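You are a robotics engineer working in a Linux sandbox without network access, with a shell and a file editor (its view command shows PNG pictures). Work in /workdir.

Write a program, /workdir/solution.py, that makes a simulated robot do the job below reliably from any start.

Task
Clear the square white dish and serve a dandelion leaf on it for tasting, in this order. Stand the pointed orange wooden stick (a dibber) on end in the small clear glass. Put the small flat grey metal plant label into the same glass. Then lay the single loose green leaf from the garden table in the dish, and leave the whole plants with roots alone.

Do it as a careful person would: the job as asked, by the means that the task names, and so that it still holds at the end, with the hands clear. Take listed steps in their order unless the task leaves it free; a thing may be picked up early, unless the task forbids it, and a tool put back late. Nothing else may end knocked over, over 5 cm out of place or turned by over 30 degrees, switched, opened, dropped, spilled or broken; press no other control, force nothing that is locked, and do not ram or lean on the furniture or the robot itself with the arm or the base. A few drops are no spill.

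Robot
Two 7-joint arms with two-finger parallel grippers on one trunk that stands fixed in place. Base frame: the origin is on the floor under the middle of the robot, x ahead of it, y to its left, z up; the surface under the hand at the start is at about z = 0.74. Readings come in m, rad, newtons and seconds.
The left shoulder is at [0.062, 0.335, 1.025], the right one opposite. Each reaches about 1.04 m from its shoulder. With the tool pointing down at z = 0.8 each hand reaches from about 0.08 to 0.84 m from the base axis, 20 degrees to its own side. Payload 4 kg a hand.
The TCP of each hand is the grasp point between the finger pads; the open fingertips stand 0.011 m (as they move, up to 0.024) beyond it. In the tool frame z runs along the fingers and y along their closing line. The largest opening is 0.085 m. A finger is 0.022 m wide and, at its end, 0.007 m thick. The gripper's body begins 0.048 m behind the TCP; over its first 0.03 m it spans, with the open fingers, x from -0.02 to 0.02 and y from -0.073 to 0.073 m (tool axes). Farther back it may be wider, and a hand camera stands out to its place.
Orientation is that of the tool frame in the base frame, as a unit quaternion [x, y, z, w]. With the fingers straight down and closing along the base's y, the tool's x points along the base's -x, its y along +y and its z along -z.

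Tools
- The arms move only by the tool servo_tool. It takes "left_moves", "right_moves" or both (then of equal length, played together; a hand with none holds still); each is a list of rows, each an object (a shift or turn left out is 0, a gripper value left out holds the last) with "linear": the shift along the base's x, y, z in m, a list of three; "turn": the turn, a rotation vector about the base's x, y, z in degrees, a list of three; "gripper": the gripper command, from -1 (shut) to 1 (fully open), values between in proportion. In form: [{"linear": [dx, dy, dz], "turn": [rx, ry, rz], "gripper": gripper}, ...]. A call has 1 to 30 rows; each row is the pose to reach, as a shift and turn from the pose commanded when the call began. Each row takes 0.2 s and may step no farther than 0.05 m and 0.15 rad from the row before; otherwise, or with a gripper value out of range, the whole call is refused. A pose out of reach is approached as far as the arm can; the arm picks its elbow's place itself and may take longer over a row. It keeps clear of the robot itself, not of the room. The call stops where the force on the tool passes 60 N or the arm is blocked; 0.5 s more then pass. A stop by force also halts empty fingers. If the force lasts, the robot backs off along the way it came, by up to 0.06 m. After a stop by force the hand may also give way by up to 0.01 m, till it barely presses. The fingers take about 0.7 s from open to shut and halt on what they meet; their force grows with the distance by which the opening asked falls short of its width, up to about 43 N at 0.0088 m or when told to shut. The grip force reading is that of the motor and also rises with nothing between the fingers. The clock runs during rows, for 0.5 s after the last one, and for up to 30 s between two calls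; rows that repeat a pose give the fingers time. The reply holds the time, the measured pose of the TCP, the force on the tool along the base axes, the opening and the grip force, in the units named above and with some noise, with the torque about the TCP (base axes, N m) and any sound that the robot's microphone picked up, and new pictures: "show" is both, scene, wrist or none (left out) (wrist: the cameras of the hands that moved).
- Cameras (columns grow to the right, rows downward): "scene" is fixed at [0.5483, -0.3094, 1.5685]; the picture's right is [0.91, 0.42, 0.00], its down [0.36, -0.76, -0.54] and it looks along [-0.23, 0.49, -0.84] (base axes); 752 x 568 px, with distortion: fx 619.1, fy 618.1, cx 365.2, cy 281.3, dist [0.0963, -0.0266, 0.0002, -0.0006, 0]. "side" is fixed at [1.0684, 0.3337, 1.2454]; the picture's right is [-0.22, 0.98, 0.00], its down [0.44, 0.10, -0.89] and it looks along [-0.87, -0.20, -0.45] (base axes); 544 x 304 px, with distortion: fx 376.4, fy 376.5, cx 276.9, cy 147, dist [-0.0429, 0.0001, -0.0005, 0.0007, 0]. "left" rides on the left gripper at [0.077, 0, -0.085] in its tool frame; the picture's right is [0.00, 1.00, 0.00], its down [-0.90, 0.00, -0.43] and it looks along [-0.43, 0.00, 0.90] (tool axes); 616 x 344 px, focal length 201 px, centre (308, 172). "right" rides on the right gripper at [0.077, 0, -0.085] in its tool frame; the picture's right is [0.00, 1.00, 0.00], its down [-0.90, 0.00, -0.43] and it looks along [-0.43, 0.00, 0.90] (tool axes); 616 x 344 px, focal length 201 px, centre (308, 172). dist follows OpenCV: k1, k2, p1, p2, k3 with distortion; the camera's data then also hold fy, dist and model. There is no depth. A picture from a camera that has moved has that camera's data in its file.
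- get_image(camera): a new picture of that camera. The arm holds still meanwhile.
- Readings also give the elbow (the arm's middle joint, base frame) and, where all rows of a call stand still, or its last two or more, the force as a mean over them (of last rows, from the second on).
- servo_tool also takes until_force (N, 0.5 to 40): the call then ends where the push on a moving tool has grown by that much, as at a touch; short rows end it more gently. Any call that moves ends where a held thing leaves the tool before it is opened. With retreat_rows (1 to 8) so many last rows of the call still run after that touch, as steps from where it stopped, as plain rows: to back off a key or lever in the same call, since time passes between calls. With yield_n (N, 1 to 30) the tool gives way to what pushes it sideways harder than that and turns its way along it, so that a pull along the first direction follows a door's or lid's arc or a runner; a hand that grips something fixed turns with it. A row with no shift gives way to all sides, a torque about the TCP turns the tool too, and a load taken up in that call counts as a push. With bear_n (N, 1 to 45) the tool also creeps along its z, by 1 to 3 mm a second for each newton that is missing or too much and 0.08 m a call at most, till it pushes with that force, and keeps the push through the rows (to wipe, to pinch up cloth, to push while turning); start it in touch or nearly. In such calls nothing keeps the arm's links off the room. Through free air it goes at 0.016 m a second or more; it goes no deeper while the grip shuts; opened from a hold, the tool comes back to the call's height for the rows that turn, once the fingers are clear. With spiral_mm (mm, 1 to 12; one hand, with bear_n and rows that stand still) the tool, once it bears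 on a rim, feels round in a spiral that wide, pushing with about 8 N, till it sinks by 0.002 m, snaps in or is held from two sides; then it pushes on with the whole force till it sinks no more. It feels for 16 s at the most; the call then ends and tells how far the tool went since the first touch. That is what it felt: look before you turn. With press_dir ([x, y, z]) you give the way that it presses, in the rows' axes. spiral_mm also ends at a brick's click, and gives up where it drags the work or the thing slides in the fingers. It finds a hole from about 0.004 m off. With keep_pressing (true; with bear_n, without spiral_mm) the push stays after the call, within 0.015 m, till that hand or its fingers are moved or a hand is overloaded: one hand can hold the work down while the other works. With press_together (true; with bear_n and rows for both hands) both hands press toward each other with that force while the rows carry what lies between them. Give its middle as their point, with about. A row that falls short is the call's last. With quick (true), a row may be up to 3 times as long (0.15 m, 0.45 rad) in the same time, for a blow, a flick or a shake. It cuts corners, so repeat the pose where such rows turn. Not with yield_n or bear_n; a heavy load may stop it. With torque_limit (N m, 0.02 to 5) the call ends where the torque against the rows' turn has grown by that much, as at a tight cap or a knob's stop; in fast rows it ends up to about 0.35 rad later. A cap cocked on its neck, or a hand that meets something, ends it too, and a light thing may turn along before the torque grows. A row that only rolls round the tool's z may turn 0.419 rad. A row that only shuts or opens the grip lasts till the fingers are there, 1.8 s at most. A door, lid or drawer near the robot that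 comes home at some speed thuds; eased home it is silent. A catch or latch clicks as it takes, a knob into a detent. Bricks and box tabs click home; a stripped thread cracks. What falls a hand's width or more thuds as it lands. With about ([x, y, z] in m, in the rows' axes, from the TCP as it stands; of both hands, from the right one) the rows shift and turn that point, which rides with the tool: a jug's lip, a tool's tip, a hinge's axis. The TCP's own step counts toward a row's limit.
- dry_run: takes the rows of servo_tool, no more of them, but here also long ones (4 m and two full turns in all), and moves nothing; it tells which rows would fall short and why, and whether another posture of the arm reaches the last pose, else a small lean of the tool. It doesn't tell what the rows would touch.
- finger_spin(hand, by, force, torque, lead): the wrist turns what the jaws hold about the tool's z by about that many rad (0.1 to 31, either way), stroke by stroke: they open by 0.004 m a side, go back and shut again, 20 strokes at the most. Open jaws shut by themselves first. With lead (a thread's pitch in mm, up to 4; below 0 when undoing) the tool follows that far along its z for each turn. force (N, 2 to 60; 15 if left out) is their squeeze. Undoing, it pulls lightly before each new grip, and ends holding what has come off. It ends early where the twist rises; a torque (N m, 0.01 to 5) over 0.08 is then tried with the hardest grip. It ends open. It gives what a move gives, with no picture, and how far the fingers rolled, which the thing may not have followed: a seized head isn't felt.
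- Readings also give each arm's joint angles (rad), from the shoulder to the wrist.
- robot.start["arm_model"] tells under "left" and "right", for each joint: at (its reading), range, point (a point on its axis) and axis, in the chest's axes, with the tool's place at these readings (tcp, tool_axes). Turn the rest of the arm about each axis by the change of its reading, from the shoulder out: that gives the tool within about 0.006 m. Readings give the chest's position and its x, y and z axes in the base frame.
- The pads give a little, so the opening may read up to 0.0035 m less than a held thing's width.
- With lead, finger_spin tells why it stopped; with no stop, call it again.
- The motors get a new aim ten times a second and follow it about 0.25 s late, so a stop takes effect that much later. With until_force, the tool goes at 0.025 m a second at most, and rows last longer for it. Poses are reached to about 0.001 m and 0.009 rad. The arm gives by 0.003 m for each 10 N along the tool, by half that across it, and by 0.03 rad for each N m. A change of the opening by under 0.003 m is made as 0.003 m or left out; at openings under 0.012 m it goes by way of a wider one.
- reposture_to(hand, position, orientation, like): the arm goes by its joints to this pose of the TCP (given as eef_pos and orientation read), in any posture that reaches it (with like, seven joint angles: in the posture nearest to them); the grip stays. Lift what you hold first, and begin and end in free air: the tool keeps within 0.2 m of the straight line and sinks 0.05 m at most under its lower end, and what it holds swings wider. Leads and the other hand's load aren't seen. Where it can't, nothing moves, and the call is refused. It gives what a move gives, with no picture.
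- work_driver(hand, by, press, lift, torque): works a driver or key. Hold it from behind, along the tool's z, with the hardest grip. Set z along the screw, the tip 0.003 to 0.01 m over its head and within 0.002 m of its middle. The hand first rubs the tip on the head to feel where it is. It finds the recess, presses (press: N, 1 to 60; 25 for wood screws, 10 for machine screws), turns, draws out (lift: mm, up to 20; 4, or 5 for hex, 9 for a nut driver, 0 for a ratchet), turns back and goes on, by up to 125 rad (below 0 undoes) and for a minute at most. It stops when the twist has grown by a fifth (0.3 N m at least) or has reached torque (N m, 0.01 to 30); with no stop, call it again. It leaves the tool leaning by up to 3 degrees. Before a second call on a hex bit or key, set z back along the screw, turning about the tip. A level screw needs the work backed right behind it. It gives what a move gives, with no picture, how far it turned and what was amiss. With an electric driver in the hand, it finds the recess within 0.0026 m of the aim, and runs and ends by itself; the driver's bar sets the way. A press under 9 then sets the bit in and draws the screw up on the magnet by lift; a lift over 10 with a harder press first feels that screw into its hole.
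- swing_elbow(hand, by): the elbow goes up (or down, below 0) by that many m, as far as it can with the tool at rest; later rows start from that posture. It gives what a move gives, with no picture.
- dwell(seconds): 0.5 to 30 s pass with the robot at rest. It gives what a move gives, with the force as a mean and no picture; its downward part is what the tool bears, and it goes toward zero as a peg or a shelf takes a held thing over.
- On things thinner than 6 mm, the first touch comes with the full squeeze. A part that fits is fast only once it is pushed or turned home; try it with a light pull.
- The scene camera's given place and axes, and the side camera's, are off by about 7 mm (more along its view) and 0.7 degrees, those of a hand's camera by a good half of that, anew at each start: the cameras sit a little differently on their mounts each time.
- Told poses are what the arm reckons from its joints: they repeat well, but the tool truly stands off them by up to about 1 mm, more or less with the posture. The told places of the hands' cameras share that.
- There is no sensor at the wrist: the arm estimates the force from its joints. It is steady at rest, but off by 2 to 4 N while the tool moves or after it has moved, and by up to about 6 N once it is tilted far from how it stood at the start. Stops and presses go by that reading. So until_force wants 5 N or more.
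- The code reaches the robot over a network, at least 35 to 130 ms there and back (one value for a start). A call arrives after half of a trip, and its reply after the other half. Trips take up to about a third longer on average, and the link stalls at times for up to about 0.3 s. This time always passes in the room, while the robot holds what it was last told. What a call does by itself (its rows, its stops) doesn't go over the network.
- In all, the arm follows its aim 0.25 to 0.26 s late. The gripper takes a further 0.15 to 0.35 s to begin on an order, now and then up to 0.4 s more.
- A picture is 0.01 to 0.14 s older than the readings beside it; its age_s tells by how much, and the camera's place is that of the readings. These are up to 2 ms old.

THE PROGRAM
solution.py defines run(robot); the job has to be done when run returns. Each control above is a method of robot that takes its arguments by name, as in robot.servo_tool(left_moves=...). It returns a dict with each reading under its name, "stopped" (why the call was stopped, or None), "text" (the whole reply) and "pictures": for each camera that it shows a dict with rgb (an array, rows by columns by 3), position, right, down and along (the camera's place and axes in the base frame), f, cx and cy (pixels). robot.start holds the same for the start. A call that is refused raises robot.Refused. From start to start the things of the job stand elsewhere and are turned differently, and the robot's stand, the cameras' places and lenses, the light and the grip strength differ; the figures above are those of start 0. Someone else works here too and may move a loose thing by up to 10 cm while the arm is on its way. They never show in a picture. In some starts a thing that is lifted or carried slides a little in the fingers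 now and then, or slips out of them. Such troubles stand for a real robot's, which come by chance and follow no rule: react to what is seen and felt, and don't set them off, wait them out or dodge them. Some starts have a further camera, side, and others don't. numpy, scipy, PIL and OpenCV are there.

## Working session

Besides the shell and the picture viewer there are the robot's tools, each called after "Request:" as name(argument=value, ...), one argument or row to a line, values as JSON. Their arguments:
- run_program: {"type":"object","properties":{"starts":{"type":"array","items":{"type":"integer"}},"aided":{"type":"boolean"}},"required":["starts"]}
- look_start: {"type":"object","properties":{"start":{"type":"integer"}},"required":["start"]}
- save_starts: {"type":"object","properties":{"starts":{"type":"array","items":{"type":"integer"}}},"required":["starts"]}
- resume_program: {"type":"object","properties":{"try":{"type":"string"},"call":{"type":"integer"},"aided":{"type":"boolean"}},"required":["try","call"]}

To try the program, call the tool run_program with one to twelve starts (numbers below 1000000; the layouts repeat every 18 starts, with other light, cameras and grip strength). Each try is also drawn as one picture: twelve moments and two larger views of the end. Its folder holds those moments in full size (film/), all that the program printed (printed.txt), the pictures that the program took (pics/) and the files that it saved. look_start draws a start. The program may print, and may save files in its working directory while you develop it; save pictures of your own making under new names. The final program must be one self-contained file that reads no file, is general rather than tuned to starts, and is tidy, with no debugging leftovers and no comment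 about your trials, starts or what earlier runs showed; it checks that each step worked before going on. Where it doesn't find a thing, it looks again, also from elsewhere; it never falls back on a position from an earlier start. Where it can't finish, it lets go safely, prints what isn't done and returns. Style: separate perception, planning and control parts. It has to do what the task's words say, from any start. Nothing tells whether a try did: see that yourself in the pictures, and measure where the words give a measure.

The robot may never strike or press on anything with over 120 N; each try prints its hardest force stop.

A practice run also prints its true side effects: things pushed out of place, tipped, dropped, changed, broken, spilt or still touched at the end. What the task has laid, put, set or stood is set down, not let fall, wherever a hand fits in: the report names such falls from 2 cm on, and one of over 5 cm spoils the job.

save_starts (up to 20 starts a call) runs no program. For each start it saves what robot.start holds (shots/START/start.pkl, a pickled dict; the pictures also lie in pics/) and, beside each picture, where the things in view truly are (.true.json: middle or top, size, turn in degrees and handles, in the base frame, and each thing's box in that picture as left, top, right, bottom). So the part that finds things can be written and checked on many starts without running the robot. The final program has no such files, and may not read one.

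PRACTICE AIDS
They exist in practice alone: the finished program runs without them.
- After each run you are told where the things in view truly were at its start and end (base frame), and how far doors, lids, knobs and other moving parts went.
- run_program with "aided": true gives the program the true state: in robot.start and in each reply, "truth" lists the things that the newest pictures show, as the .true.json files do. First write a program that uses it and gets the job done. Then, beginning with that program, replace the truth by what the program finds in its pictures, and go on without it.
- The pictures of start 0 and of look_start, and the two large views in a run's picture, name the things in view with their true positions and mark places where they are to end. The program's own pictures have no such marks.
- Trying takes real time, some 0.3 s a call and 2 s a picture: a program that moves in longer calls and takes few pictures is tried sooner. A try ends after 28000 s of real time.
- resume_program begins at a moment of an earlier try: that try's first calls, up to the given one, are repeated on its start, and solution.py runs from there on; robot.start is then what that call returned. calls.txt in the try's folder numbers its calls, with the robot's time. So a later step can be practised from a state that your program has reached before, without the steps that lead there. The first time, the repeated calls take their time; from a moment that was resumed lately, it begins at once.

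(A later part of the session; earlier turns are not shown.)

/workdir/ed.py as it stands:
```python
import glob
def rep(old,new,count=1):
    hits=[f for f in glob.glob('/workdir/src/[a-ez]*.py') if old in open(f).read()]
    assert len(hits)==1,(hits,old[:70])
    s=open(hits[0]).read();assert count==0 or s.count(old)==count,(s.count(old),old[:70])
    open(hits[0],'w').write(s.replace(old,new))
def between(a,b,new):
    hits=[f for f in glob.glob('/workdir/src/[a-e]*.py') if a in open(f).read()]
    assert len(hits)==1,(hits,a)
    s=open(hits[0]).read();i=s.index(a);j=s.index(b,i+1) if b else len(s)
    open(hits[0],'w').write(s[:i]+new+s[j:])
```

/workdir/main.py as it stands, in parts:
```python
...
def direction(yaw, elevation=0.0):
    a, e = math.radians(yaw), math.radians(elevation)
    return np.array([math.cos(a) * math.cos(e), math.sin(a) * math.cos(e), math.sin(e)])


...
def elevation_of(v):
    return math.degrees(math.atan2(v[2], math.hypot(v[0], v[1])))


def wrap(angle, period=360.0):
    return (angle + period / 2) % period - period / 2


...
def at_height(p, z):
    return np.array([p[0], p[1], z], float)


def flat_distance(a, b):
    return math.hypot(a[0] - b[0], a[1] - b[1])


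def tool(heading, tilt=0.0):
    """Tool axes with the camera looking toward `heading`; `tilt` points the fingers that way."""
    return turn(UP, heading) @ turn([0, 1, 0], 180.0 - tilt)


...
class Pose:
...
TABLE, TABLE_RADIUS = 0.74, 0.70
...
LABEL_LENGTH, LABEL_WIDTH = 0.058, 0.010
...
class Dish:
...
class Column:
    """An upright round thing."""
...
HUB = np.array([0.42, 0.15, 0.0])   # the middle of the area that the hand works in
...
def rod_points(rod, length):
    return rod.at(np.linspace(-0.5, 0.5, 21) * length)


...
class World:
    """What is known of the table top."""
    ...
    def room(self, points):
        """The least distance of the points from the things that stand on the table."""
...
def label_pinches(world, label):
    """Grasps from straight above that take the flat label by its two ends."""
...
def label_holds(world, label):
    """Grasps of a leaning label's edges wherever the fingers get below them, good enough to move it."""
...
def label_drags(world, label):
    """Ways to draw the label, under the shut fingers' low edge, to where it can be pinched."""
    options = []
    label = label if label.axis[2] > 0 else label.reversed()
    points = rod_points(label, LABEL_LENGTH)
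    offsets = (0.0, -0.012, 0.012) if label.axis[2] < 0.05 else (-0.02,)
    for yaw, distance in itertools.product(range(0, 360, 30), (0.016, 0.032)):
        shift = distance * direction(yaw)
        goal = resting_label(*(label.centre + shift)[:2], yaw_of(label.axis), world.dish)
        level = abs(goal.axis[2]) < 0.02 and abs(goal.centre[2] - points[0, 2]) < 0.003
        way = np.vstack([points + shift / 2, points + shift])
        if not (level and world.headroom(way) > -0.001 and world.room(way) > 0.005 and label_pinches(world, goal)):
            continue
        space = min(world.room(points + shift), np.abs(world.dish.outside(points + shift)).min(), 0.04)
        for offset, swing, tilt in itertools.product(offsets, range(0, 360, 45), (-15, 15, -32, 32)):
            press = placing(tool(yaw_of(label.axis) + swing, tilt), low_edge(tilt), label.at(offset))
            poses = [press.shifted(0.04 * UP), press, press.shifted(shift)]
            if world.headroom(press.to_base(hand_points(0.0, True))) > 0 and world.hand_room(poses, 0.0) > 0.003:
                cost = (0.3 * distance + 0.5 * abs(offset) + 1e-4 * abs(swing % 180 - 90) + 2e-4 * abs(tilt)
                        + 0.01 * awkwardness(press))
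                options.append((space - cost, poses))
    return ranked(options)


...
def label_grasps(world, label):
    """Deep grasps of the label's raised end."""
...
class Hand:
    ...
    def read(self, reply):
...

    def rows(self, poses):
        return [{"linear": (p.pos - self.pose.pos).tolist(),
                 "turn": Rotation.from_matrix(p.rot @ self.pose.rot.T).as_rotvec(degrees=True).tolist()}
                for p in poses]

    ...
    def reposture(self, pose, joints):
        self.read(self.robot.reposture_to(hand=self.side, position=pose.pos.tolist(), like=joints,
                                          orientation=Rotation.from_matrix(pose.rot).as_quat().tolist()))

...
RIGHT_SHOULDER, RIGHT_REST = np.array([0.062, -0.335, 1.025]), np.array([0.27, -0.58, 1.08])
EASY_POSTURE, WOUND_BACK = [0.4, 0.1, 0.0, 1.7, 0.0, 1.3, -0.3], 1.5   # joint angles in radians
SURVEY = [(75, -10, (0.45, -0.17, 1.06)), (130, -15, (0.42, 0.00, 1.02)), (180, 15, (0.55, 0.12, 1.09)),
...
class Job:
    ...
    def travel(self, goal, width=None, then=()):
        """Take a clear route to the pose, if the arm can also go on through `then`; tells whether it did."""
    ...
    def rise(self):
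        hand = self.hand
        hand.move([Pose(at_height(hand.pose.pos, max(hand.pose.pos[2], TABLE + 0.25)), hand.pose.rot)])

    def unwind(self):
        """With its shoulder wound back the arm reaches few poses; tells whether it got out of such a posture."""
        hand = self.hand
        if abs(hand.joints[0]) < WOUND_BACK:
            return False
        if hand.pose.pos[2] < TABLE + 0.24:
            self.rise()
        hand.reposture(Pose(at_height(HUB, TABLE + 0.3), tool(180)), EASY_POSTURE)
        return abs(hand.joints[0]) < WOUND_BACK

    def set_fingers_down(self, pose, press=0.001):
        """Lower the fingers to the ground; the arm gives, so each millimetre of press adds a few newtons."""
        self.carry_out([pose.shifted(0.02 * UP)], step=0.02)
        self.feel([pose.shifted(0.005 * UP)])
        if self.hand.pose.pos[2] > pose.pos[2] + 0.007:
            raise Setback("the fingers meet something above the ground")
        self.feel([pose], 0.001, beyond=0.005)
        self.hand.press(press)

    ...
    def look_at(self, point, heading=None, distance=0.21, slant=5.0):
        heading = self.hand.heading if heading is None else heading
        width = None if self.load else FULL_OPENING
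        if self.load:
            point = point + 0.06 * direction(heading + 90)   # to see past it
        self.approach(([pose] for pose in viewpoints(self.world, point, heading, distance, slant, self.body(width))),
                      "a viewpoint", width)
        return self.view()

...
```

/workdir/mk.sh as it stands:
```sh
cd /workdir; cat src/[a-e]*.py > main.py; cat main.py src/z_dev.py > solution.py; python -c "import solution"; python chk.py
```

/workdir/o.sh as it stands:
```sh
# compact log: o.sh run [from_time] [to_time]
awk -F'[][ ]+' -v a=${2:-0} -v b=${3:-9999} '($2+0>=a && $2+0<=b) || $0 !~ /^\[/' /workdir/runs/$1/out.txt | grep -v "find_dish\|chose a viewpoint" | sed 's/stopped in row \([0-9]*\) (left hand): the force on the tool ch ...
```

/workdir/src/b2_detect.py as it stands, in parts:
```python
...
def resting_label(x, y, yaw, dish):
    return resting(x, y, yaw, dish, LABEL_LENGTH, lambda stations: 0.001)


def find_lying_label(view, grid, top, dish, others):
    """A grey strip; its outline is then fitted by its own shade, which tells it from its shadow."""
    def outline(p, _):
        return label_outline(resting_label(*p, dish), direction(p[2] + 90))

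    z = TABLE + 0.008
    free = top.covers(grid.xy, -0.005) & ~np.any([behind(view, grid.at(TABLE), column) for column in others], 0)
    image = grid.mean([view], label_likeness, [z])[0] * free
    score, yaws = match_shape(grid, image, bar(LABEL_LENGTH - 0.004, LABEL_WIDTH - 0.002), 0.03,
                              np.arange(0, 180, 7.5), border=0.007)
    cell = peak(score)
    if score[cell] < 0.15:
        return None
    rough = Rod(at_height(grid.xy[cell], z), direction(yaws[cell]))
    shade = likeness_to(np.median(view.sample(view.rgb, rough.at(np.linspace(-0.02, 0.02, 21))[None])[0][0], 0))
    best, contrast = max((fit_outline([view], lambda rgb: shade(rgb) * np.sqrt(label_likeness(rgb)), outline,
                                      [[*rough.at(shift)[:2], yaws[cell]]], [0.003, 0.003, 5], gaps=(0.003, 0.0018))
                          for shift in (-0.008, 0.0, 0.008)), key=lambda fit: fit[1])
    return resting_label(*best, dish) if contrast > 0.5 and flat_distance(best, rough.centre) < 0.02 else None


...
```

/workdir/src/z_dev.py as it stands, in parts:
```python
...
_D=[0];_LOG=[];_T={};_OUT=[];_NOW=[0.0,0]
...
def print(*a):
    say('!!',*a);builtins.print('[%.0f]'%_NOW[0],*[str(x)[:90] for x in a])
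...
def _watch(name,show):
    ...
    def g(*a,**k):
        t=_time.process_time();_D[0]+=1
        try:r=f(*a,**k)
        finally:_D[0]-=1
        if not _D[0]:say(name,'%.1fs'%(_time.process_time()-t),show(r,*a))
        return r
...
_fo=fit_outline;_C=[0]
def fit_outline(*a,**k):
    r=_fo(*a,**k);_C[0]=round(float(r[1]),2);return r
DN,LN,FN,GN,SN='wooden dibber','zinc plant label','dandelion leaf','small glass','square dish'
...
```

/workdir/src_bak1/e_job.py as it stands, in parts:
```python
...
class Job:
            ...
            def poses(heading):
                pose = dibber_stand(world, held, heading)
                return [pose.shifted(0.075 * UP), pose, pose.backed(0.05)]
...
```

View /workdir/m.png

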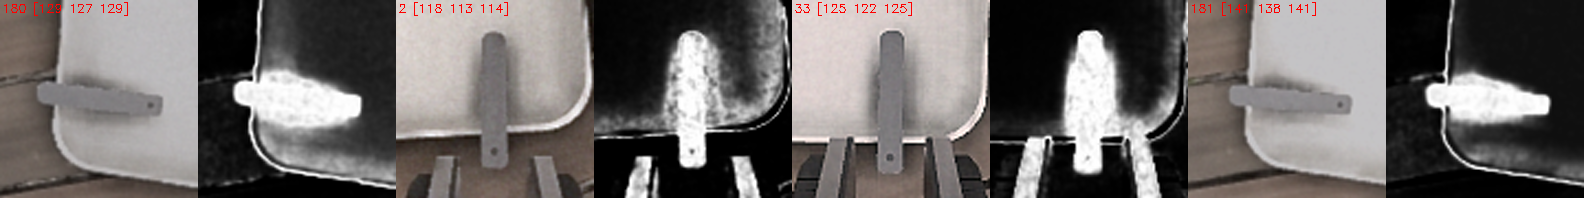

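```bash
cd /workdir; for s in "0.03 3" "0.025 3" "0.02 5"; do set -- $s; sed -i -E "s|/ [0-9]+\]$|/ $2]|; s|sum\(0\) / [0-9.]+ \*\* 2\)|sum(0) / $1 ** 2)|" src/b2_detect.py; sh mk.sh >/dev/null; grep -A1 "misses = \[redness - own" main.py; python t13.py; done
```

```text
        misses = [redness - own[0], yellowness - own[1], np.log((brightness + 4) / (own[2] + 4)) / 3]
        return np.exp(-0.5 * np.square(misses).sum(0) / 0.03 ** 2)
missed [(14, '023_start43', np.float32(0.0)), (180, '052_start113', np.float32(0.38))]
199 median [-0.18  0.27 -0.26 -0.08 -0.46] rms [1.04 0.89 0.91 0.5  2.34] p95 [1.93 1.59 1.06 0.92 1.57]
127 051_start113 [  2.3  -1.7 -10.   -2.4 -22. ] 0.87 22
contrast pct [0.   0.54 0.61 0.65 0.71 0.77]
[(0, 0.53), (2, 0.58), (3, 0.58), (14, 0.0), (33, 0.6), (53, 0.51), (56, 0.54), (57, 0.59), (144, 0.61), (146, 0.55), (180, 0.38)]
        misses = [redness - own[0], yellowness - own[1], np.log((brightness + 4) / (own[2] + 4)) / 3]
        return np.exp(-0.5 * np.square(misses).sum(0) / 0.025 ** 2)
missed [(0, '023_start37', np.float32(0.44)), (3, '023_start38', np.float32(0.48)), (14, '023_start43', np.float32(0.0)), (53, '025_start43', np.float32(0.43)), (56, '025_start50', np.float32(0.49)), (146, '051_start206', np.float32(0.48)), (180, '052_start113', np.float32(0.36))]
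194 median [-0.24  0.24 -0.01 -0.1  -0.44] rms [1.19 0.89 0.92 0.6  2.55] p95 [2.12 1.59 1.06 1.14 1.77]
41 025_start43 [-2.1  2.6 -0.3 -0.4 -1. ] 0.88 1
75 051_start112 [-3.6 -0.3 -0.5 -0.1  9. ] 0.74 20
85 051_start112 [-6.1 -0.  -1.4  1.2  7.7] 0.65 20
96 051_start112 [-3.6 -0.4 -0.4  0.3  5.4] 0.82 20
127 051_start113 [  2.2  -1.6 -10.   -2.  -22. ] 0.84 22
contrast pct [0.   0.48 0.55 0.58 0.66 0.74]
[(0, 0.44), (1, 0.6), (2, 0.55), (3, 0.48), (6, 0.57), (14, 0.0), (24, 0.55), (33, 0.58), (38, 0.56), (43, 0.58), (45, 0.62), (47, 0.6), (48, 0.57), (50, 0.54), (51, 0.53), (53, 0.43), (56, 0.49), (57, 0.52), (90, 0.61), (135, 0.62), (139, 0.59), (144, 0.56), (145, 0.57), (146, 0.48), (152, 0.62), (157, 0.55), (180, 0.36), (198, 0.56)]
        misses = [redness - own[0], yellowness - own[1], np.log((brightness + 4) / (own[2] + 4)) / 5]
        return np.exp(-0.5 * np.square(misses).sum(0) / 0.02 ** 2)
missed [(0, '023_start37', np.float32(0.37)), (3, '023_start38', np.float32(0.42)), (14, '023_start43', np.float32(0.0)), (24, '025_start37', np.float32(0.47)), (51, '025_start43', np.float32(0.46)), (53, '025_start43', np.float32(0.36)), (56, '025_start50', np.float32(0.5)), (139, '051_start206', np.float32(0.49)), (146, '051_start206', np.float32(0.44)), (180, '052_start113', np.float32(0.37)), (198, '052_start206', np.float32(0.47))]
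190 median [-0.19  0.24 -0.18 -0.01 -0.46] rms [1.08 0.9  0.93 0.58 2.4 ] p95 [1.96 1.68 1.06 1.02 1.61]
127 051_start113 [  3.2  -1.8 -10.   -2.5 -22. ] 0.82 22
contrast pct [0.   0.42 0.5  0.58 0.66 0.73]
[(0, 0.37), (1, 0.57), (2, 0.53), (3, 0.42), (6, 0.6), (14, 0.0), (21, 0.61), (24, 0.47), (25, 0.62), (29, 0.59), (33, 0.57), (38, 0.57), (43, 0.58), (44, 0.59), (45, 0.62), (46, 0.6), (48, 0.53), (49, 0.62), (50, 0.56), (51, 0.46), (53, 0.36), (56, 0.5), (57, 0.52), (90, 0.62), (139, 0.49), (144, 0.58), (145, 0.54), (146, 0.44), (157, 0.51), (180, 0.37), (198, 0.47)]
```

```bash
cd /workdir; sed -i -E "s|/ [0-9]+\]$|/ 3]|; s|sum\(0\) / [0-9.]+ \*\* 2\)|sum(0) / 0.04 ** 2)|" src/b2_detect.py
cat > e1.py <<'EOF'
from ed import *
rep('if contrast > 0.5 and flat_distance(best, rough','if contrast > 0.48 and flat_distance(best, rough')
rep('(0.016, 0.032)):','(0.016, 0.032, 0.048)):')
between('    def unwind(self):','    def set_fingers_down','''    def unwind(self):
        """Bring a contorted arm back to an easy posture; tells whether that was needed and worked."""
        hand = self.hand
        if not hand.contorted():
            return False
        hub = at_height(HUB, TABLE + 0.3)
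        if hand.pose.pos[2] < TABLE + 0.24 and not self.travel(Pose(hub, hand.pose.rot)):
            self.rise()
        hand.reposture(Pose(hub, tool(180)), EASY_POSTURE)
        return not hand.contorted()

''')
rep('''EASY_POSTURE, WOUND_BACK = [0.4, 0.1, 0.0, 1.7, 0.0, 1.3, -0.3], 1.5   # joint angles in radians''','''EASY_POSTURE = [0.4, 0.1, 0.0, 1.7, 0.0, 1.3, -0.3]   # joint angles in radians''')
rep('''    def rows(self, poses):''','''    def contorted(self):
        """With its shoulder wound back or its forearm rolled over, the arm reaches few poses."""
        return abs(self.joints[0]) > 1.5 or abs(self.joints[4]) > 1.6

    def rows(self, poses):''')
rep('''        if self.load:
            point = point + 0.06 * direction(heading + 90)   # to see past it
''','''        if self.load:
            point = point + 0.06 * direction(heading + 90)   # to see past it
        else:
            self.unwind()
''')
EOF
python e1.py; sh mk.sh; cat > t20.py <<'EOF'
from main import *
import time
dish=Dish(np.array([0.528,0.191,0.74]),71.0)
obs=[Column(np.array([0.506,0.086,0.74]),0.036,0.079),Column(np.array([0.67,0.102,0.74]),0.04,0.027),Column(np.array([0.715,0.51,0.74]),0.14,0.112),Column(np.array([0.76,0.05,0.74]),0.024,1.5)]
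w=World(obs,Column(np.array([0.95,0,0.74]),0.7,0),dish,Column(np.array([0.514,0.43,0.74]),0.027,0.058))
l=resting_label(0.4697,0.156,83.4,dish);print(l)
t=time.time();print(len(label_grasps(w,l)),len(label_holds(w,l)),len(label_drags(w,l)),time.time()-t)
rng=np.random.default_rng(0);cnt={}
for i in range(150):
    a,b=rng.uniform(-0.06,0.06,2);c=dish.centre+a*direction(161)+b*direction(251);yaw=rng.uniform(0,180)
    l=resting_label(*c[:2],yaw,dish)
    if w.room(rod_points(l,LABEL_LENGTH))<0.005:continue
    lean=abs(elevation_of(l.axis))>8
    k='G' if lean and label_grasps(w,l) else 'H' if lean and label_holds(w,l) else 'P' if not lean and label_pinches(w,l) else 'D' if label_drags(w,l) else 'none'
    cnt[k]=cnt.get(k,0)+1
    if k=='none':print('%.0f %.0f yaw %.0f el %.0f z %.1f'%(a*1e3,b*1e3,wrap(yaw-161,180),elevation_of(l.axis),1e3*(l.centre[2]-0.74)))
print(cnt)
EOF
time python t20.py
```

```text
unused: [] []
long: []
Rod(centre=array([0.4697   , 0.156    , 0.7549468]), axis=array([ 0.11024037,  0.95277967, -0.28294515]))
0 0 8 0.1870565414428711
-2 47 yaw 7 el 0 z 6.7
-31 45 yaw 30 el -6 z 14.3
-42 57 yaw -1 el -6 z 16.0
-1 57 yaw -21 el -18 z 15.8
46 37 yaw -41 el 7 z 15.0
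55 51 yaw -26 el 0 z 17.0
-38 56 yaw -17 el -15 z 14.4
-37 57 yaw -40 el -18 z 15.9
{'D': 55, 'G': 48, 'H': 13, 'P': 20, 'none': 8}
real	0m28.543s
user	0m28.662s
sys	0m0.068s
```

```bash
cd /workdir; python - <<'EOF'
s=open('src/z_dev.py').read()
s=s.replace("r=_fo(*a,**k);_C[0]=round(float(r[1]),2);return r","r=_fo(*a,**k);_C[0]=max(_C[0],round(float(r[1]),2));return r")
s=s.replace("t=_time.process_time();_D[0]+=1","t=_time.process_time();_C[0]*=_D[0]>0;_D[0]+=1")
open('src/z_dev.py','w').write(s)
EOF
sh mk.sh
```

```text
unused: [] []
long: []
```

Request:
run_program(
  starts=[212,213,214,215,216,217,218,219,220],
)

```text
start 212: the program ran to its end; ended at 216 s after 129 calls; force stops 0; side effects: none; picture: runs/053_start212/film.png
truly, at the start (base frame, m): wooden dibber middle [0.48, 0.162, 0.76], turned 161.0 degrees; small glass top [0.661, 0.196, 0.749], turned -76.0 degrees; zinc plant label middle [0.515, 0.171, 0.747], turned -22.0 degrees; dandelion leaf middle [0.47, -0.121, 0.741], its own corners [[0.418, -0.068, 0.741], [0.481, -0.165, 0.743], [0.514, -0.154, 0.743], [0.423, -0.064, 0.741]], 100% lying open; dish top [0.528, 0.191, 0.746], turned 71.0 degrees; twine spool middle [0.506, 0.086, 0.778], turned 90.0 degrees; square dish middle [0.527, 0.191, 0.749], turned 71.0 degrees; short twine middle [0.591, 0.027, 0.741]; twine end middle [0.552, 0.082, 0.752]; small glass middle [0.661, 0.196, 0.769], turned -76.0 degrees; twine coil middle [0.592, 0.114, 0.742]; chopping board middle [0.714, -0.161, 0.744], turned -48.0 degrees; cigarette stub middle [0.661, 0.096, 0.76], turned 98.0 degrees; cigarette stub middle [0.668, 0.086, 0.753], turned 170.0 degrees; cigarette stub middle [0.675, 0.098, 0.76], turned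 78.0 degrees; cigarette stub middle [0.672, 0.119, 0.753], turned -178.0 degrees
truly, at the end (base frame, m): wooden dibber middle [0.671, 0.212, 0.803], turned 53.0 degrees; small glass top [0.661, 0.196, 0.749], turned -76.0 degrees; zinc plant label middle [0.662, 0.186, 0.776], turned -53.0 degrees; dandelion leaf middle [0.522, 0.193, 0.749], its own corners [[0.493, 0.259, 0.749], [0.517, 0.15, 0.747], [0.552, 0.147, 0.751], [0.49, 0.256, 0.754]], 100% lying open; dish top [0.529, 0.191, 0.746], turned 71.0 degrees; square dish middle [0.529, 0.191, 0.749], turned 71.0 degrees; twine spool middle [0.506, 0.086, 0.778], turned 90.0 degrees; small glass middle [0.661, 0.196, 0.769], turned -76.0 degrees; twine end middle [0.552, 0.082, 0.752]; twine coil middle [0.592, 0.114, 0.742]; cigarette stub middle [0.661, 0.096, 0.76], turned 98.0 degrees; cigarette stub middle [0.672, 0.119, 0.753], turned -178.0 degrees; cigarette stub middle [0.667, 0.108, 0.753], turned 174.0 degrees; cigarette stub middle [0.675, 0.098, 0.76], turned 78.0 degrees; ashtray middle [0.67, 0.102, 0.753], turned 90.0 degrees; cigarette stub middle [0.674, 0.097, 0.753], turned -174.0 degrees
[216] The job is done.

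start 213: the program ran to its end; ended at 355 s after 211 calls; force stops 0; side effects: none; picture: runs/053_start213/film.png
truly, at the start (base frame, m): wooden dibber middle [0.48, 0.112, 0.76], turned 161.0 degrees; small glass top [0.41, 0.011, 0.749], turned -141.0 degrees; zinc plant label middle [0.515, 0.121, 0.747], turned -22.0 degrees; dandelion leaf middle [0.47, -0.171, 0.741], its own corners [[0.418, -0.118, 0.741], [0.481, -0.215, 0.743], [0.514, -0.204, 0.743], [0.423, -0.114, 0.741]], 100% lying open; dish top [0.528, 0.141, 0.746], turned 71.0 degrees; small glass middle [0.41, 0.011, 0.769], turned -141.0 degrees; twine spool middle [0.506, 0.036, 0.778], turned 90.0 degrees; square dish middle [0.527, 0.141, 0.749], turned 71.0 degrees; twine end middle [0.552, 0.032, 0.752]; short twine middle [0.591, -0.023, 0.741]; twine coil middle [0.592, 0.064, 0.742]; cigarette stub middle [0.661, 0.046, 0.76], turned 98.0 degrees; cigarette stub middle [0.668, 0.036, 0.753], turned 170.0 degrees; cigarette stub middle [0.675, 0.048, 0.76], turned 78.0 degrees; cigarette stub middle [0.672, 0.069, 0.753], turned -178.0 degrees; cigarette stub middle [0.674, 0.047, 0.753], turned -174.0 degrees
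truly, at the end (base frame, m): wooden dibber middle [0.415, -0.008, 0.812], turned -74.0 degrees; small glass top [0.41, 0.011, 0.749], turned -141.0 degrees; zinc plant label middle [0.405, 0.012, 0.771], turned 80.0 degrees; dandelion leaf middle [0.518, 0.145, 0.749], its own corners [[0.49, 0.209, 0.752], [0.511, 0.103, 0.747], [0.546, 0.099, 0.751], [0.491, 0.207, 0.758]], 100% lying open; dish top [0.527, 0.141, 0.746], turned 71.0 degrees; square dish middle [0.527, 0.141, 0.749], turned 71.0 degrees; twine spool middle [0.506, 0.036, 0.778], turned 90.0 degrees; twine end middle [0.552, 0.032, 0.752]; twine coil middle [0.592, 0.064, 0.742]; small glass middle [0.41, 0.011, 0.769], turned -141.0 degrees; cigarette stub middle [0.661, 0.046, 0.76], turned 98.0 degrees; cigarette stub middle [0.672, 0.069, 0.753], turned -178.0 degrees; cigarette stub middle [0.667, 0.058, 0.753], turned 174.0 degrees; cigarette stub middle [0.675, 0.048, 0.76], turned 78.0 degrees; ashtray middle [0.67, 0.052, 0.753], turned 90.0 degrees; cigarette stub middle [0.674, 0.047, 0.753], turned -174.0 degrees
[73] a move was cut short: stopped in row 5 (left hand): the held thing left the tool; the comm
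[113] a move was cut short: stopped in row 3 (left hand): the held thing left the tool; the comm
[151] a move was cut short: stopped in row 3 (left hand): the held thing left the tool; the comm
[355] The job is done.

start 214: the program ran to its end; ended at 258 s after 159 calls; force stops 0; side effects: none; picture: runs/053_start214/film.png
truly, at the start (base frame, m): wooden dibber middle [0.48, 0.063, 0.76], turned 161.0 degrees; small glass top [0.338, 0.158, 0.749], turned -75.0 degrees; zinc plant label middle [0.515, 0.071, 0.747], turned -22.0 degrees; dandelion leaf middle [0.47, -0.221, 0.741], its own corners [[0.418, -0.168, 0.741], [0.481, -0.265, 0.743], [0.514, -0.254, 0.743], [0.423, -0.164, 0.741]], 100% lying open; dish top [0.528, 0.091, 0.746], turned 71.0 degrees; twine spool middle [0.506, -0.014, 0.778], turned 90.0 degrees; twine end middle [0.552, -0.018, 0.752]; short twine middle [0.591, -0.073, 0.741]; small glass middle [0.338, 0.158, 0.769], turned -75.0 degrees; twine coil middle [0.592, 0.014, 0.742]; cigarette stub middle [0.661, -0.004, 0.76], turned 98.0 degrees; square dish middle [0.527, 0.091, 0.749], turned 71.0 degrees; cigarette stub middle [0.668, -0.014, 0.753], turned 170.0 degrees; cigarette stub middle [0.675, -0.002, 0.76], turned 78.0 degrees; cigarette stub middle [0.667, 0.008, 0.753], turned 174.0 degrees; cigarette stub middle [0.674, -0.003, 0.753], turned -174.0 degrees
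truly, at the end (base frame, m): wooden dibber middle [0.318, 0.164, 0.811], turned 167.0 degrees; small glass top [0.338, 0.158, 0.749], turned -75.0 degrees; zinc plant label middle [0.344, 0.164, 0.772], turned -46.0 degrees; dandelion leaf middle [0.523, 0.095, 0.751], its own corners [[0.49, 0.157, 0.76], [0.517, 0.053, 0.747], [0.552, 0.049, 0.752], [0.491, 0.154, 0.766]], 100% lying open; dish top [0.528, 0.091, 0.746], turned 71.0 degrees; square dish middle [0.528, 0.091, 0.749], turned 71.0 degrees; twine spool middle [0.506, -0.014, 0.778], turned 90.0 degrees; twine end middle [0.552, -0.017, 0.752]; twine coil middle [0.596, 0.016, 0.742]; small glass middle [0.338, 0.158, 0.769], turned -75.0 degrees; cigarette stub middle [0.661, -0.004, 0.76], turned 98.0 degrees; cigarette stub middle [0.672, 0.019, 0.753], turned -178.0 degrees; cigarette stub middle [0.667, 0.008, 0.753], turned 174.0 degrees; cigarette stub middle [0.675, -0.002, 0.76], turned 78.0 degrees; ashtray middle [0.67, 0.002, 0.753], turned 90.0 degrees; cigarette stub middle [0.674, -0.003, 0.753], turned -174.0 degrees
[67] a move was cut short: stopped in row 5 (left hand): the held thing left the tool; the comm
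[159] a move was cut short: stopped in row 7 (left hand): the held thing left the tool; the comm
[258] The job is done.

start 215: the program ran to its end; ended at 254 s after 158 calls; force stops 0; side effects: none; picture: runs/053_start215/film.png
truly, at the start (base frame, m): wooden dibber middle [0.48, 0.163, 0.76], turned 161.0 degrees; small glass top [0.527, 0.403, 0.749], turned -158.0 degrees; zinc plant label middle [0.514, 0.171, 0.747], turned -22.0 degrees; dandelion leaf middle [0.47, -0.121, 0.741], its own corners [[0.418, -0.068, 0.741], [0.481, -0.165, 0.743], [0.514, -0.154, 0.743], [0.423, -0.064, 0.741]], 100% lying open; dish top [0.527, 0.191, 0.746], turned 71.0 degrees; small glass middle [0.527, 0.403, 0.769], turned -158.0 degrees; twine spool middle [0.506, 0.086, 0.778], turned 90.0 degrees; wooden salad bowl middle [0.715, 0.51, 0.795], turned 90.0 degrees; twine end middle [0.552, 0.082, 0.752]; short twine middle [0.591, 0.027, 0.741]; square dish middle [0.527, 0.191, 0.749], turned 71.0 degrees; twine coil middle [0.592, 0.114, 0.742]; cigarette stub middle [0.661, 0.096, 0.76], turned 98.0 degrees; cigarette stub middle [0.668, 0.086, 0.753], turned 170.0 degrees; cigarette stub middle [0.675, 0.098, 0.76], turned 78.0 degrees; cigarette stub middle [0.667, 0.108, 0.753], turned 174.0 degrees
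truly, at the end (base frame, m): wooden dibber middle [0.526, 0.423, 0.812], turned 91.0 degrees; small glass top [0.527, 0.403, 0.749], turned -158.0 degrees; zinc plant label middle [0.52, 0.399, 0.771], turned -58.0 degrees; dandelion leaf middle [0.524, 0.202, 0.751], its own corners [[0.5, 0.248, 0.769], [0.52, 0.159, 0.754], [0.555, 0.159, 0.748], [0.507, 0.249, 0.768]], 100% lying open; dish top [0.527, 0.192, 0.746], turned 71.0 degrees; square dish middle [0.527, 0.192, 0.749], turned 71.0 degrees; twine spool middle [0.506, 0.086, 0.778], turned 90.0 degrees; twine end middle [0.552, 0.082, 0.752]; small glass middle [0.527, 0.403, 0.769], turned -158.0 degrees; twine coil middle [0.592, 0.114, 0.742]; cigarette stub middle [0.661, 0.096, 0.76], turned 98.0 degrees; cigarette stub middle [0.672, 0.119, 0.753], turned -178.0 degrees; cigarette stub middle [0.667, 0.108, 0.753], turned 174.0 degrees; cigarette stub middle [0.675, 0.098, 0.76], turned 78.0 degrees; ashtray middle [0.67, 0.102, 0.753], turned 90.0 degrees; cigarette stub middle [0.674, 0.097, 0.753], turned -174.0 degrees
[254] The job is done.

start 216: the program ran to its end; ended at 216 s after 132 calls; force stops 0; side effects: none; picture: runs/053_start216/film.png
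truly, at the start (base frame, m): wooden dibber middle [0.48, 0.163, 0.76], turned 161.0 degrees; small glass top [0.343, 0.22, 0.749], turned -33.0 degrees; zinc plant label middle [0.514, 0.171, 0.747], turned -22.0 degrees; dandelion leaf middle [0.47, -0.121, 0.741], its own corners [[0.418, -0.068, 0.741], [0.481, -0.165, 0.743], [0.514, -0.154, 0.743], [0.423, -0.064, 0.741]], 100% lying open; dish top [0.527, 0.191, 0.746], turned 71.0 degrees; twine spool middle [0.506, 0.086, 0.778], turned 90.0 degrees; twine end middle [0.552, 0.082, 0.752]; small glass middle [0.343, 0.22, 0.769], turned -33.0 degrees; short twine middle [0.591, 0.027, 0.741]; wooden salad bowl middle [0.715, 0.51, 0.795], turned 90.0 degrees; square dish middle [0.527, 0.191, 0.749], turned 71.0 degrees; twine coil middle [0.592, 0.114, 0.742]; cigarette stub middle [0.661, 0.096, 0.76], turned 98.0 degrees; cigarette stub middle [0.668, 0.086, 0.753], turned 170.0 degrees; cigarette stub middle [0.675, 0.098, 0.76], turned 78.0 degrees; cigarette stub middle [0.667, 0.108, 0.753], turned 174.0 degrees
truly, at the end (base frame, m): wooden dibber middle [0.325, 0.224, 0.803], turned 164.0 degrees; small glass top [0.343, 0.22, 0.749], turned -33.0 degrees; zinc plant label middle [0.349, 0.229, 0.776], turned 75.0 degrees; dandelion leaf middle [0.522, 0.194, 0.75], its own corners [[0.492, 0.259, 0.751], [0.519, 0.15, 0.754], [0.553, 0.149, 0.748], [0.493, 0.258, 0.758]], 100% lying open; dish top [0.529, 0.192, 0.746], turned 70.0 degrees; square dish middle [0.529, 0.192, 0.749], turned 70.0 degrees; twine spool middle [0.506, 0.086, 0.778], turned 90.0 degrees; small glass middle [0.343, 0.22, 0.769], turned -33.0 degrees; twine end middle [0.552, 0.082, 0.752]; twine coil middle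 [0.592, 0.114, 0.742]; cigarette stub middle [0.661, 0.096, 0.76], turned 98.0 degrees; cigarette stub middle [0.672, 0.119, 0.753], turned -178.0 degrees; cigarette stub middle [0.667, 0.108, 0.753], turned 174.0 degrees; cigarette stub middle [0.675, 0.098, 0.76], turned 78.0 degrees; ashtray middle [0.67, 0.102, 0.753], turned 90.0 degrees; cigarette stub middle [0.674, 0.097, 0.753], turned -174.0 degrees
[216] The job is done.

start 217: the program ran to its end; ended at 212 s after 128 calls; force stops 0; side effects: none; picture: runs/053_start217/film.png
truly, at the start (base frame, m): wooden dibber middle [0.53, 0.162, 0.76], turned 161.0 degrees; small glass top [0.39, 0.251, 0.749], turned -46.0 degrees; zinc plant label middle [0.565, 0.171, 0.747], turned -22.0 degrees; dandelion leaf middle [0.52, -0.121, 0.741], its own corners [[0.468, -0.068, 0.741], [0.531, -0.165, 0.743], [0.564, -0.154, 0.743], [0.473, -0.064, 0.741]], 100% lying open; dish top [0.578, 0.191, 0.746], turned 71.0 degrees; small glass middle [0.39, 0.251, 0.769], turned -46.0 degrees; twine spool middle [0.556, 0.086, 0.778], turned 90.0 degrees; twine end middle [0.602, 0.082, 0.752]; square dish middle [0.577, 0.191, 0.749], turned 71.0 degrees; short twine middle [0.641, 0.027, 0.741]
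truly, at the end (base frame, m): wooden dibber middle [0.371, 0.256, 0.812], turned 166.0 degrees; small glass top [0.39, 0.251, 0.749], turned -46.0 degrees; zinc plant label middle [0.39, 0.252, 0.777], turned -16.0 degrees; dandelion leaf middle [0.57, 0.193, 0.75], its own corners [[0.535, 0.254, 0.756], [0.567, 0.149, 0.747], [0.602, 0.148, 0.751], [0.535, 0.252, 0.762]], 100% lying open; dish top [0.577, 0.191, 0.746], turned 71.0 degrees; square dish middle [0.577, 0.191, 0.749], turned 71.0 degrees; twine spool middle [0.556, 0.086, 0.778], turned 90.0 degrees; twine end middle [0.602, 0.082, 0.752]; small glass middle [0.39, 0.251, 0.769], turned -46.0 degrees; twine coil middle [0.642, 0.114, 0.742]; cigarette stub middle [0.711, 0.096, 0.76], turned 98.0 degrees; cigarette stub middle [0.722, 0.119, 0.753], turned -178.0 degrees; cigarette stub middle [0.717, 0.108, 0.753], turned 174.0 degrees; cigarette stub middle [0.725, 0.098, 0.76], turned 78.0 degrees; ashtray middle [0.72, 0.102, 0.753], turned 90.0 degrees; cigarette stub middle [0.724, 0.097, 0.753], turned -174.0 degrees
[212] The job is done.

start 218: the program ran to its end; ended at 288 s after 171 calls; force stops 0; side effects: none; picture: runs/053_start218/film.png
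truly, at the start (base frame, m): wooden dibber middle [0.48, 0.113, 0.76], turned 161.0 degrees; small glass top [0.461, 0.417, 0.749], turned 66.0 degrees; zinc plant label middle [0.514, 0.121, 0.747], turned -22.0 degrees; dandelion leaf middle [0.47, -0.171, 0.741], its own corners [[0.418, -0.118, 0.741], [0.481, -0.215, 0.743], [0.514, -0.204, 0.743], [0.423, -0.114, 0.741]], 100% lying open; dish top [0.527, 0.141, 0.746], turned 71.0 degrees; small glass middle [0.461, 0.417, 0.769], turned 66.0 degrees; twine spool middle [0.506, 0.036, 0.778], turned 90.0 degrees; square dish middle [0.527, 0.141, 0.749], turned 71.0 degrees; twine end middle [0.552, 0.032, 0.752]; wooden salad bowl middle [0.715, 0.46, 0.795], turned 90.0 degrees; short twine middle [0.591, -0.023, 0.741]; twine coil middle [0.592, 0.064, 0.742]
truly, at the end (base frame, m): wooden dibber middle [0.447, 0.431, 0.812], turned 135.0 degrees; small glass top [0.461, 0.417, 0.749], turned 66.0 degrees; zinc plant label middle [0.46, 0.417, 0.777], turned -40.0 degrees; dandelion leaf middle [0.521, 0.144, 0.749], its own corners [[0.49, 0.21, 0.752], [0.519, 0.1, 0.747], [0.554, 0.101, 0.751], [0.488, 0.207, 0.758]], 100% lying open; dish top [0.527, 0.142, 0.746], turned 71.0 degrees; square dish middle [0.527, 0.142, 0.749], turned 71.0 degrees; twine spool middle [0.506, 0.036, 0.778], turned 90.0 degrees; twine end middle [0.552, 0.032, 0.752]; twine coil middle [0.593, 0.064, 0.742]; cigarette stub middle [0.661, 0.046, 0.76], turned 98.0 degrees; cigarette stub middle [0.672, 0.069, 0.753], turned -178.0 degrees; cigarette stub middle [0.667, 0.058, 0.753], turned 174.0 degrees; cigarette stub middle [0.675, 0.048, 0.76], turned 78.0 degrees; ashtray middle [0.67, 0.052, 0.753], turned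 90.0 degrees; cigarette stub middle [0.674, 0.047, 0.753], turned -174.0 degrees; cigarette stub middle [0.668, 0.036, 0.753], turned 170.0 degrees
[136] a move was cut short: stopped in row 5 (left hand): the held thing left the tool; the comm
[288] The job is done.

start 219: the program ran to its end; ended at 218 s after 129 calls; force stops 0; side effects: none; picture: runs/053_start219/film.png
truly, at the start (base frame, m): wooden dibber middle [0.53, 0.112, 0.76], turned 161.0 degrees; small glass top [0.54, 0.392, 0.749], turned -116.0 degrees; zinc plant label middle [0.565, 0.121, 0.747], turned -22.0 degrees; dandelion leaf middle [0.52, -0.171, 0.741], its own corners [[0.468, -0.118, 0.741], [0.531, -0.215, 0.743], [0.564, -0.204, 0.743], [0.473, -0.114, 0.741]], 100% lying open; dish top [0.578, 0.141, 0.746], turned 71.0 degrees; small glass middle [0.54, 0.392, 0.769], turned -116.0 degrees; twine spool middle [0.556, 0.036, 0.778], turned 90.0 degrees; twine end middle [0.602, 0.032, 0.752]; square dish middle [0.577, 0.141, 0.749], turned 71.0 degrees; short twine middle [0.641, -0.023, 0.741]; twine coil middle [0.642, 0.064, 0.742]; cigarette stub middle [0.711, 0.046, 0.76], turned 98.0 degrees; cigarette stub middle [0.718, 0.036, 0.753], turned 170.0 degrees; cigarette stub middle [0.725, 0.048, 0.76], turned 78.0 degrees; cigarette stub middle [0.717, 0.058, 0.753], turned 174.0 degrees; cigarette stub middle [0.724, 0.047, 0.753], turned -174.0 degrees
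truly, at the end (base frame, m): wooden dibber middle [0.534, 0.411, 0.811], turned 105.0 degrees; small glass top [0.54, 0.392, 0.749], turned -116.0 degrees; zinc plant label middle [0.54, 0.386, 0.774], turned -71.0 degrees; dandelion leaf middle [0.571, 0.142, 0.75], its own corners [[0.536, 0.204, 0.758], [0.571, 0.098, 0.747], [0.606, 0.1, 0.752], [0.533, 0.199, 0.761]], 100% lying open; dish top [0.576, 0.141, 0.746], turned 71.0 degrees; square dish middle [0.576, 0.141, 0.749], turned 71.0 degrees; twine spool middle [0.556, 0.036, 0.778], turned 90.0 degrees; twine end middle [0.602, 0.032, 0.752]; twine coil middle [0.642, 0.064, 0.742]; cigarette stub middle [0.711, 0.046, 0.76], turned 98.0 degrees; cigarette stub middle [0.722, 0.069, 0.753], turned -178.0 degrees; cigarette stub middle [0.717, 0.058, 0.753], turned 174.0 degrees; small glass middle [0.54, 0.392, 0.769], turned -116.0 degrees; cigarette stub middle [0.725, 0.048, 0.76], turned 78.0 degrees; ashtray middle [0.72, 0.052, 0.753], turned 90.0 degrees; cigarette stub middle [0.724, 0.047, 0.753], turned -174.0 degrees
[218] The job is done.

start 220: the program ran to its end; ended at 204 s after 127 calls; force stops 0; side effects: none; picture: runs/053_start220/film.png
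truly, at the start (base frame, m): wooden dibber middle [0.48, 0.163, 0.76], turned 161.0 degrees; small glass top [0.313, 0.055, 0.749], turned 9.0 degrees; zinc plant label middle [0.514, 0.171, 0.747], turned -22.0 degrees; dandelion leaf middle [0.47, -0.121, 0.741], its own corners [[0.418, -0.068, 0.741], [0.481, -0.165, 0.743], [0.514, -0.154, 0.743], [0.423, -0.064, 0.741]], 100% lying open; dish top [0.527, 0.191, 0.746], turned 71.0 degrees; chopping board middle [0.714, -0.16, 0.744], turned -48.0 degrees; short twine middle [0.591, 0.027, 0.741]; twine spool middle [0.506, 0.086, 0.778], turned 90.0 degrees; twine end middle [0.552, 0.082, 0.752]; square dish middle [0.527, 0.191, 0.749], turned 71.0 degrees; cigarette stub middle [0.661, 0.096, 0.76], turned 98.0 degrees; cigarette stub middle [0.668, 0.086, 0.753], turned 170.0 degrees; small glass middle [0.313, 0.055, 0.769], turned 9.0 degrees; twine coil middle [0.592, 0.114, 0.742]; cigarette stub middle [0.675, 0.098, 0.76], turned 78.0 degrees; cigarette stub middle [0.674, 0.097, 0.753], turned -174.0 degrees
truly, at the end (base frame, m): wooden dibber middle [0.294, 0.061, 0.811], turned 165.0 degrees; small glass top [0.313, 0.055, 0.749], turned 9.0 degrees; zinc plant label middle [0.319, 0.053, 0.774], turned -15.0 degrees; dandelion leaf middle [0.524, 0.191, 0.75], its own corners [[0.488, 0.251, 0.758], [0.522, 0.148, 0.747], [0.557, 0.147, 0.752], [0.484, 0.246, 0.759]], 100% lying open; dish top [0.528, 0.191, 0.746], turned 71.0 degrees; square dish middle [0.528, 0.191, 0.749], turned 71.0 degrees; twine spool middle [0.506, 0.086, 0.778], turned 90.0 degrees; twine end middle [0.552, 0.082, 0.752]; twine coil middle [0.592, 0.114, 0.742]; cigarette stub middle [0.661, 0.096, 0.76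], turned 98.0 degrees; cigarette stub middle [0.672, 0.119, 0.753], turned -178.0 degrees; cigarette stub middle [0.667, 0.108, 0.753], turned 174.0 degrees; cigarette stub middle [0.675, 0.098, 0.76], turned 78.0 degrees; ashtray middle [0.67, 0.102, 0.753], turned 90.0 degrees; cigarette stub middle [0.674, 0.097, 0.753], turned -174.0 degrees; cigarette stub middle [0.668, 0.086, 0.753], turned 170.0 degrees
[204] The job is done.
```

```bash
cd /workdir; sh o.sh 053_start212 30 110 | head -50; echo; sh o.sh 053_start216 30 110 | head -50
```

```text
[ 30.4 c20] calibrate (-0.7,2.9,-1.5) (-0.02,0.01,-0.02)
[ 30.4 c20] find_obstacles ['(504,87)', '(708,507)', '(666,102)', '(756,51)']
[ 30.4 c20] find_lying_dibber (479.6,161.6,759.7) yaw 161.1 el 6.0 c0.65 
[ 30.4 c20] find_leaf (473.4,-123.1,742.0) yaw -51.5 el 0.0 
[ 30.4 c20] glass_candidates [('(660.5,196.5)', 0.37), ('(386.0,-285.0)', 0.23), ('(443.0,-282.0)', 0.22)] 
[ 51.0 c23] glass_candidates [('(659.0,195.0)', 0.7)] 
[ 54.1 c26] find_lying_dibber (479.5,161.8,759.7) yaw 161.5 el 6.0 c0.78 
[ 54.1 c26] dibber_grasps 69
[ 54.1 c27] dibber_grasps 69
[ 60.8 c29] chose the dibber (445.8,171.1,778.7) h159 z(0.45,-0.03,-0.89) room 37.6
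[ 61.6 c30] find_lying_dibber (480.2,161.9,759.7) yaw 161.9 el 6.0 c0.79 
[ 61.6 c30] dibber_grasps 69
[ 67.5 c33]    servo (446.2,170.3,779.2) w 0.026 gf 0.0 F [-3.6, -1.1, 1.0] 
[ 69.4 c34]    servo (446.5,170.3,779.1) w 0.0136 gf 32.1 F [-3.5, -1.6, 1.4] 
[ 71.0 c35] dibber_stands 19
[ 78.6 c38] chose the glass (661.9,199.9,850.3) h60 z(0.38,0.65,-0.66) room 28.5
[ 79.3 c39] glass_candidates [('(660.0,197.0)', 0.67)] 
[ 82.4 c40]    servo (657.7,193.9,871.7) w 0.0136 gf 33.1 F [-2.8, 0.2, 0.3] 
[ 87.4 c41]    servo (661.6,200.3,853.2) w 0.0136 gf 32.7 F [-2.0, 0.2, -1.1] 
[ 89.0 c42]    servo (662.9,199.6,852.0) w 0.0136 gf 32.8 F [-2.8, 0.7, 0.0] TOUCH
[ 90.8 c43]    servo (662.9,199.6,852.0) w 0.0304 gf 0.0 F [-3.0, 0.6, -0.7] 
[ 96.1 c47] glass_candidates [('(660.5,195.0)', 0.5)] 
[102.1 c53] find_standing_dibber (668.2,209.5,803.3) yaw 52.8 el 56.5 c0.64 
[108.4 c56] find_lying_label (513.3,170.7,746.7) yaw 157.5 el 0.0 c0.85 
[108.4 c56] label_pinches 6
[108.4 c57] label_pinches 6

[ 50.9 c23] glass_candidates [('(344.0,222.0)', 0.81)] 
[ 53.7 c26] find_lying_dibber (481.3,163.3,759.7) yaw 161.5 el 6.0 c0.81 
[ 53.7 c26] dibber_grasps 70
[ 53.7 c27] dibber_grasps 70
[ 59.3 c29] chose the dibber (447.6,172.6,778.7) h159 z(0.45,-0.03,-0.89) room 28.0
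[ 60.0 c30] find_lying_dibber (482.2,163.4,759.7) yaw 161.7 el 6.0 c0.81 
[ 60.0 c30] dibber_grasps 69
[ 66.0 c33]    servo (448.4,172.0,779.8) w 0.026 gf 0.1 F [-1.9, -0.3, 3.3] 
[ 67.7 c34]    servo (448.8,171.8,779.7) w 0.0136 gf 35.8 F [-1.0, -0.5, 2.2] 
[ 69.3 c35] dibber_stands 23
[ 73.1 c37] chose the glass (339.1,223.3,850.2) h165 z(-0.72,0.19,-0.66) room 28.4
[ 73.9 c38] glass_candidates [('(344.0,220.0)', 0.74)] 
[ 76.9 c39]    servo (345.4,221.4,871.6) w 0.0136 gf 35.8 F [-0.6, -2.2, 2.9] 
[ 81.8 c40]    servo (339.3,223.2,852.9) w 0.0136 gf 36.0 F [-0.3, -2.4, 2.9] 
[ 83.5 c41]    servo (339.0,223.4,850.8) w 0.0136 gf 35.7 F [-0.3, -2.3, 4.0] TOUCH
[ 85.2 c42]    servo (339.0,223.4,850.8) w 0.0304 gf 0.1 F [-0.1, -2.2, 3.6] 
[ 90.3 c46] glass_candidates [('(344.0,220.5)', 0.77)] 
[ 98.5 c52] find_standing_dibber (325.8,224.9,801.8) yaw 163.9 el 53.8 c0.65 
[102.9 c55] find_lying_label (517.0,173.2,746.7) yaw 156.8 el 0.0 c0.86 
[102.9 c55] label_pinches 6
[102.9 c56] label_pinches 6
[108.2 c58] chose the label (517.0,173.2,764.4) h247 z(-0.00,-0.00,-1.00) room 25.4
[108.9 c59] find_lying_label (517.4,173.3,746.7) yaw 156.7 el 0.0 c0.92 
[108.9 c59] label_pinches 6
[108.9 c60] label_perches 24
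```

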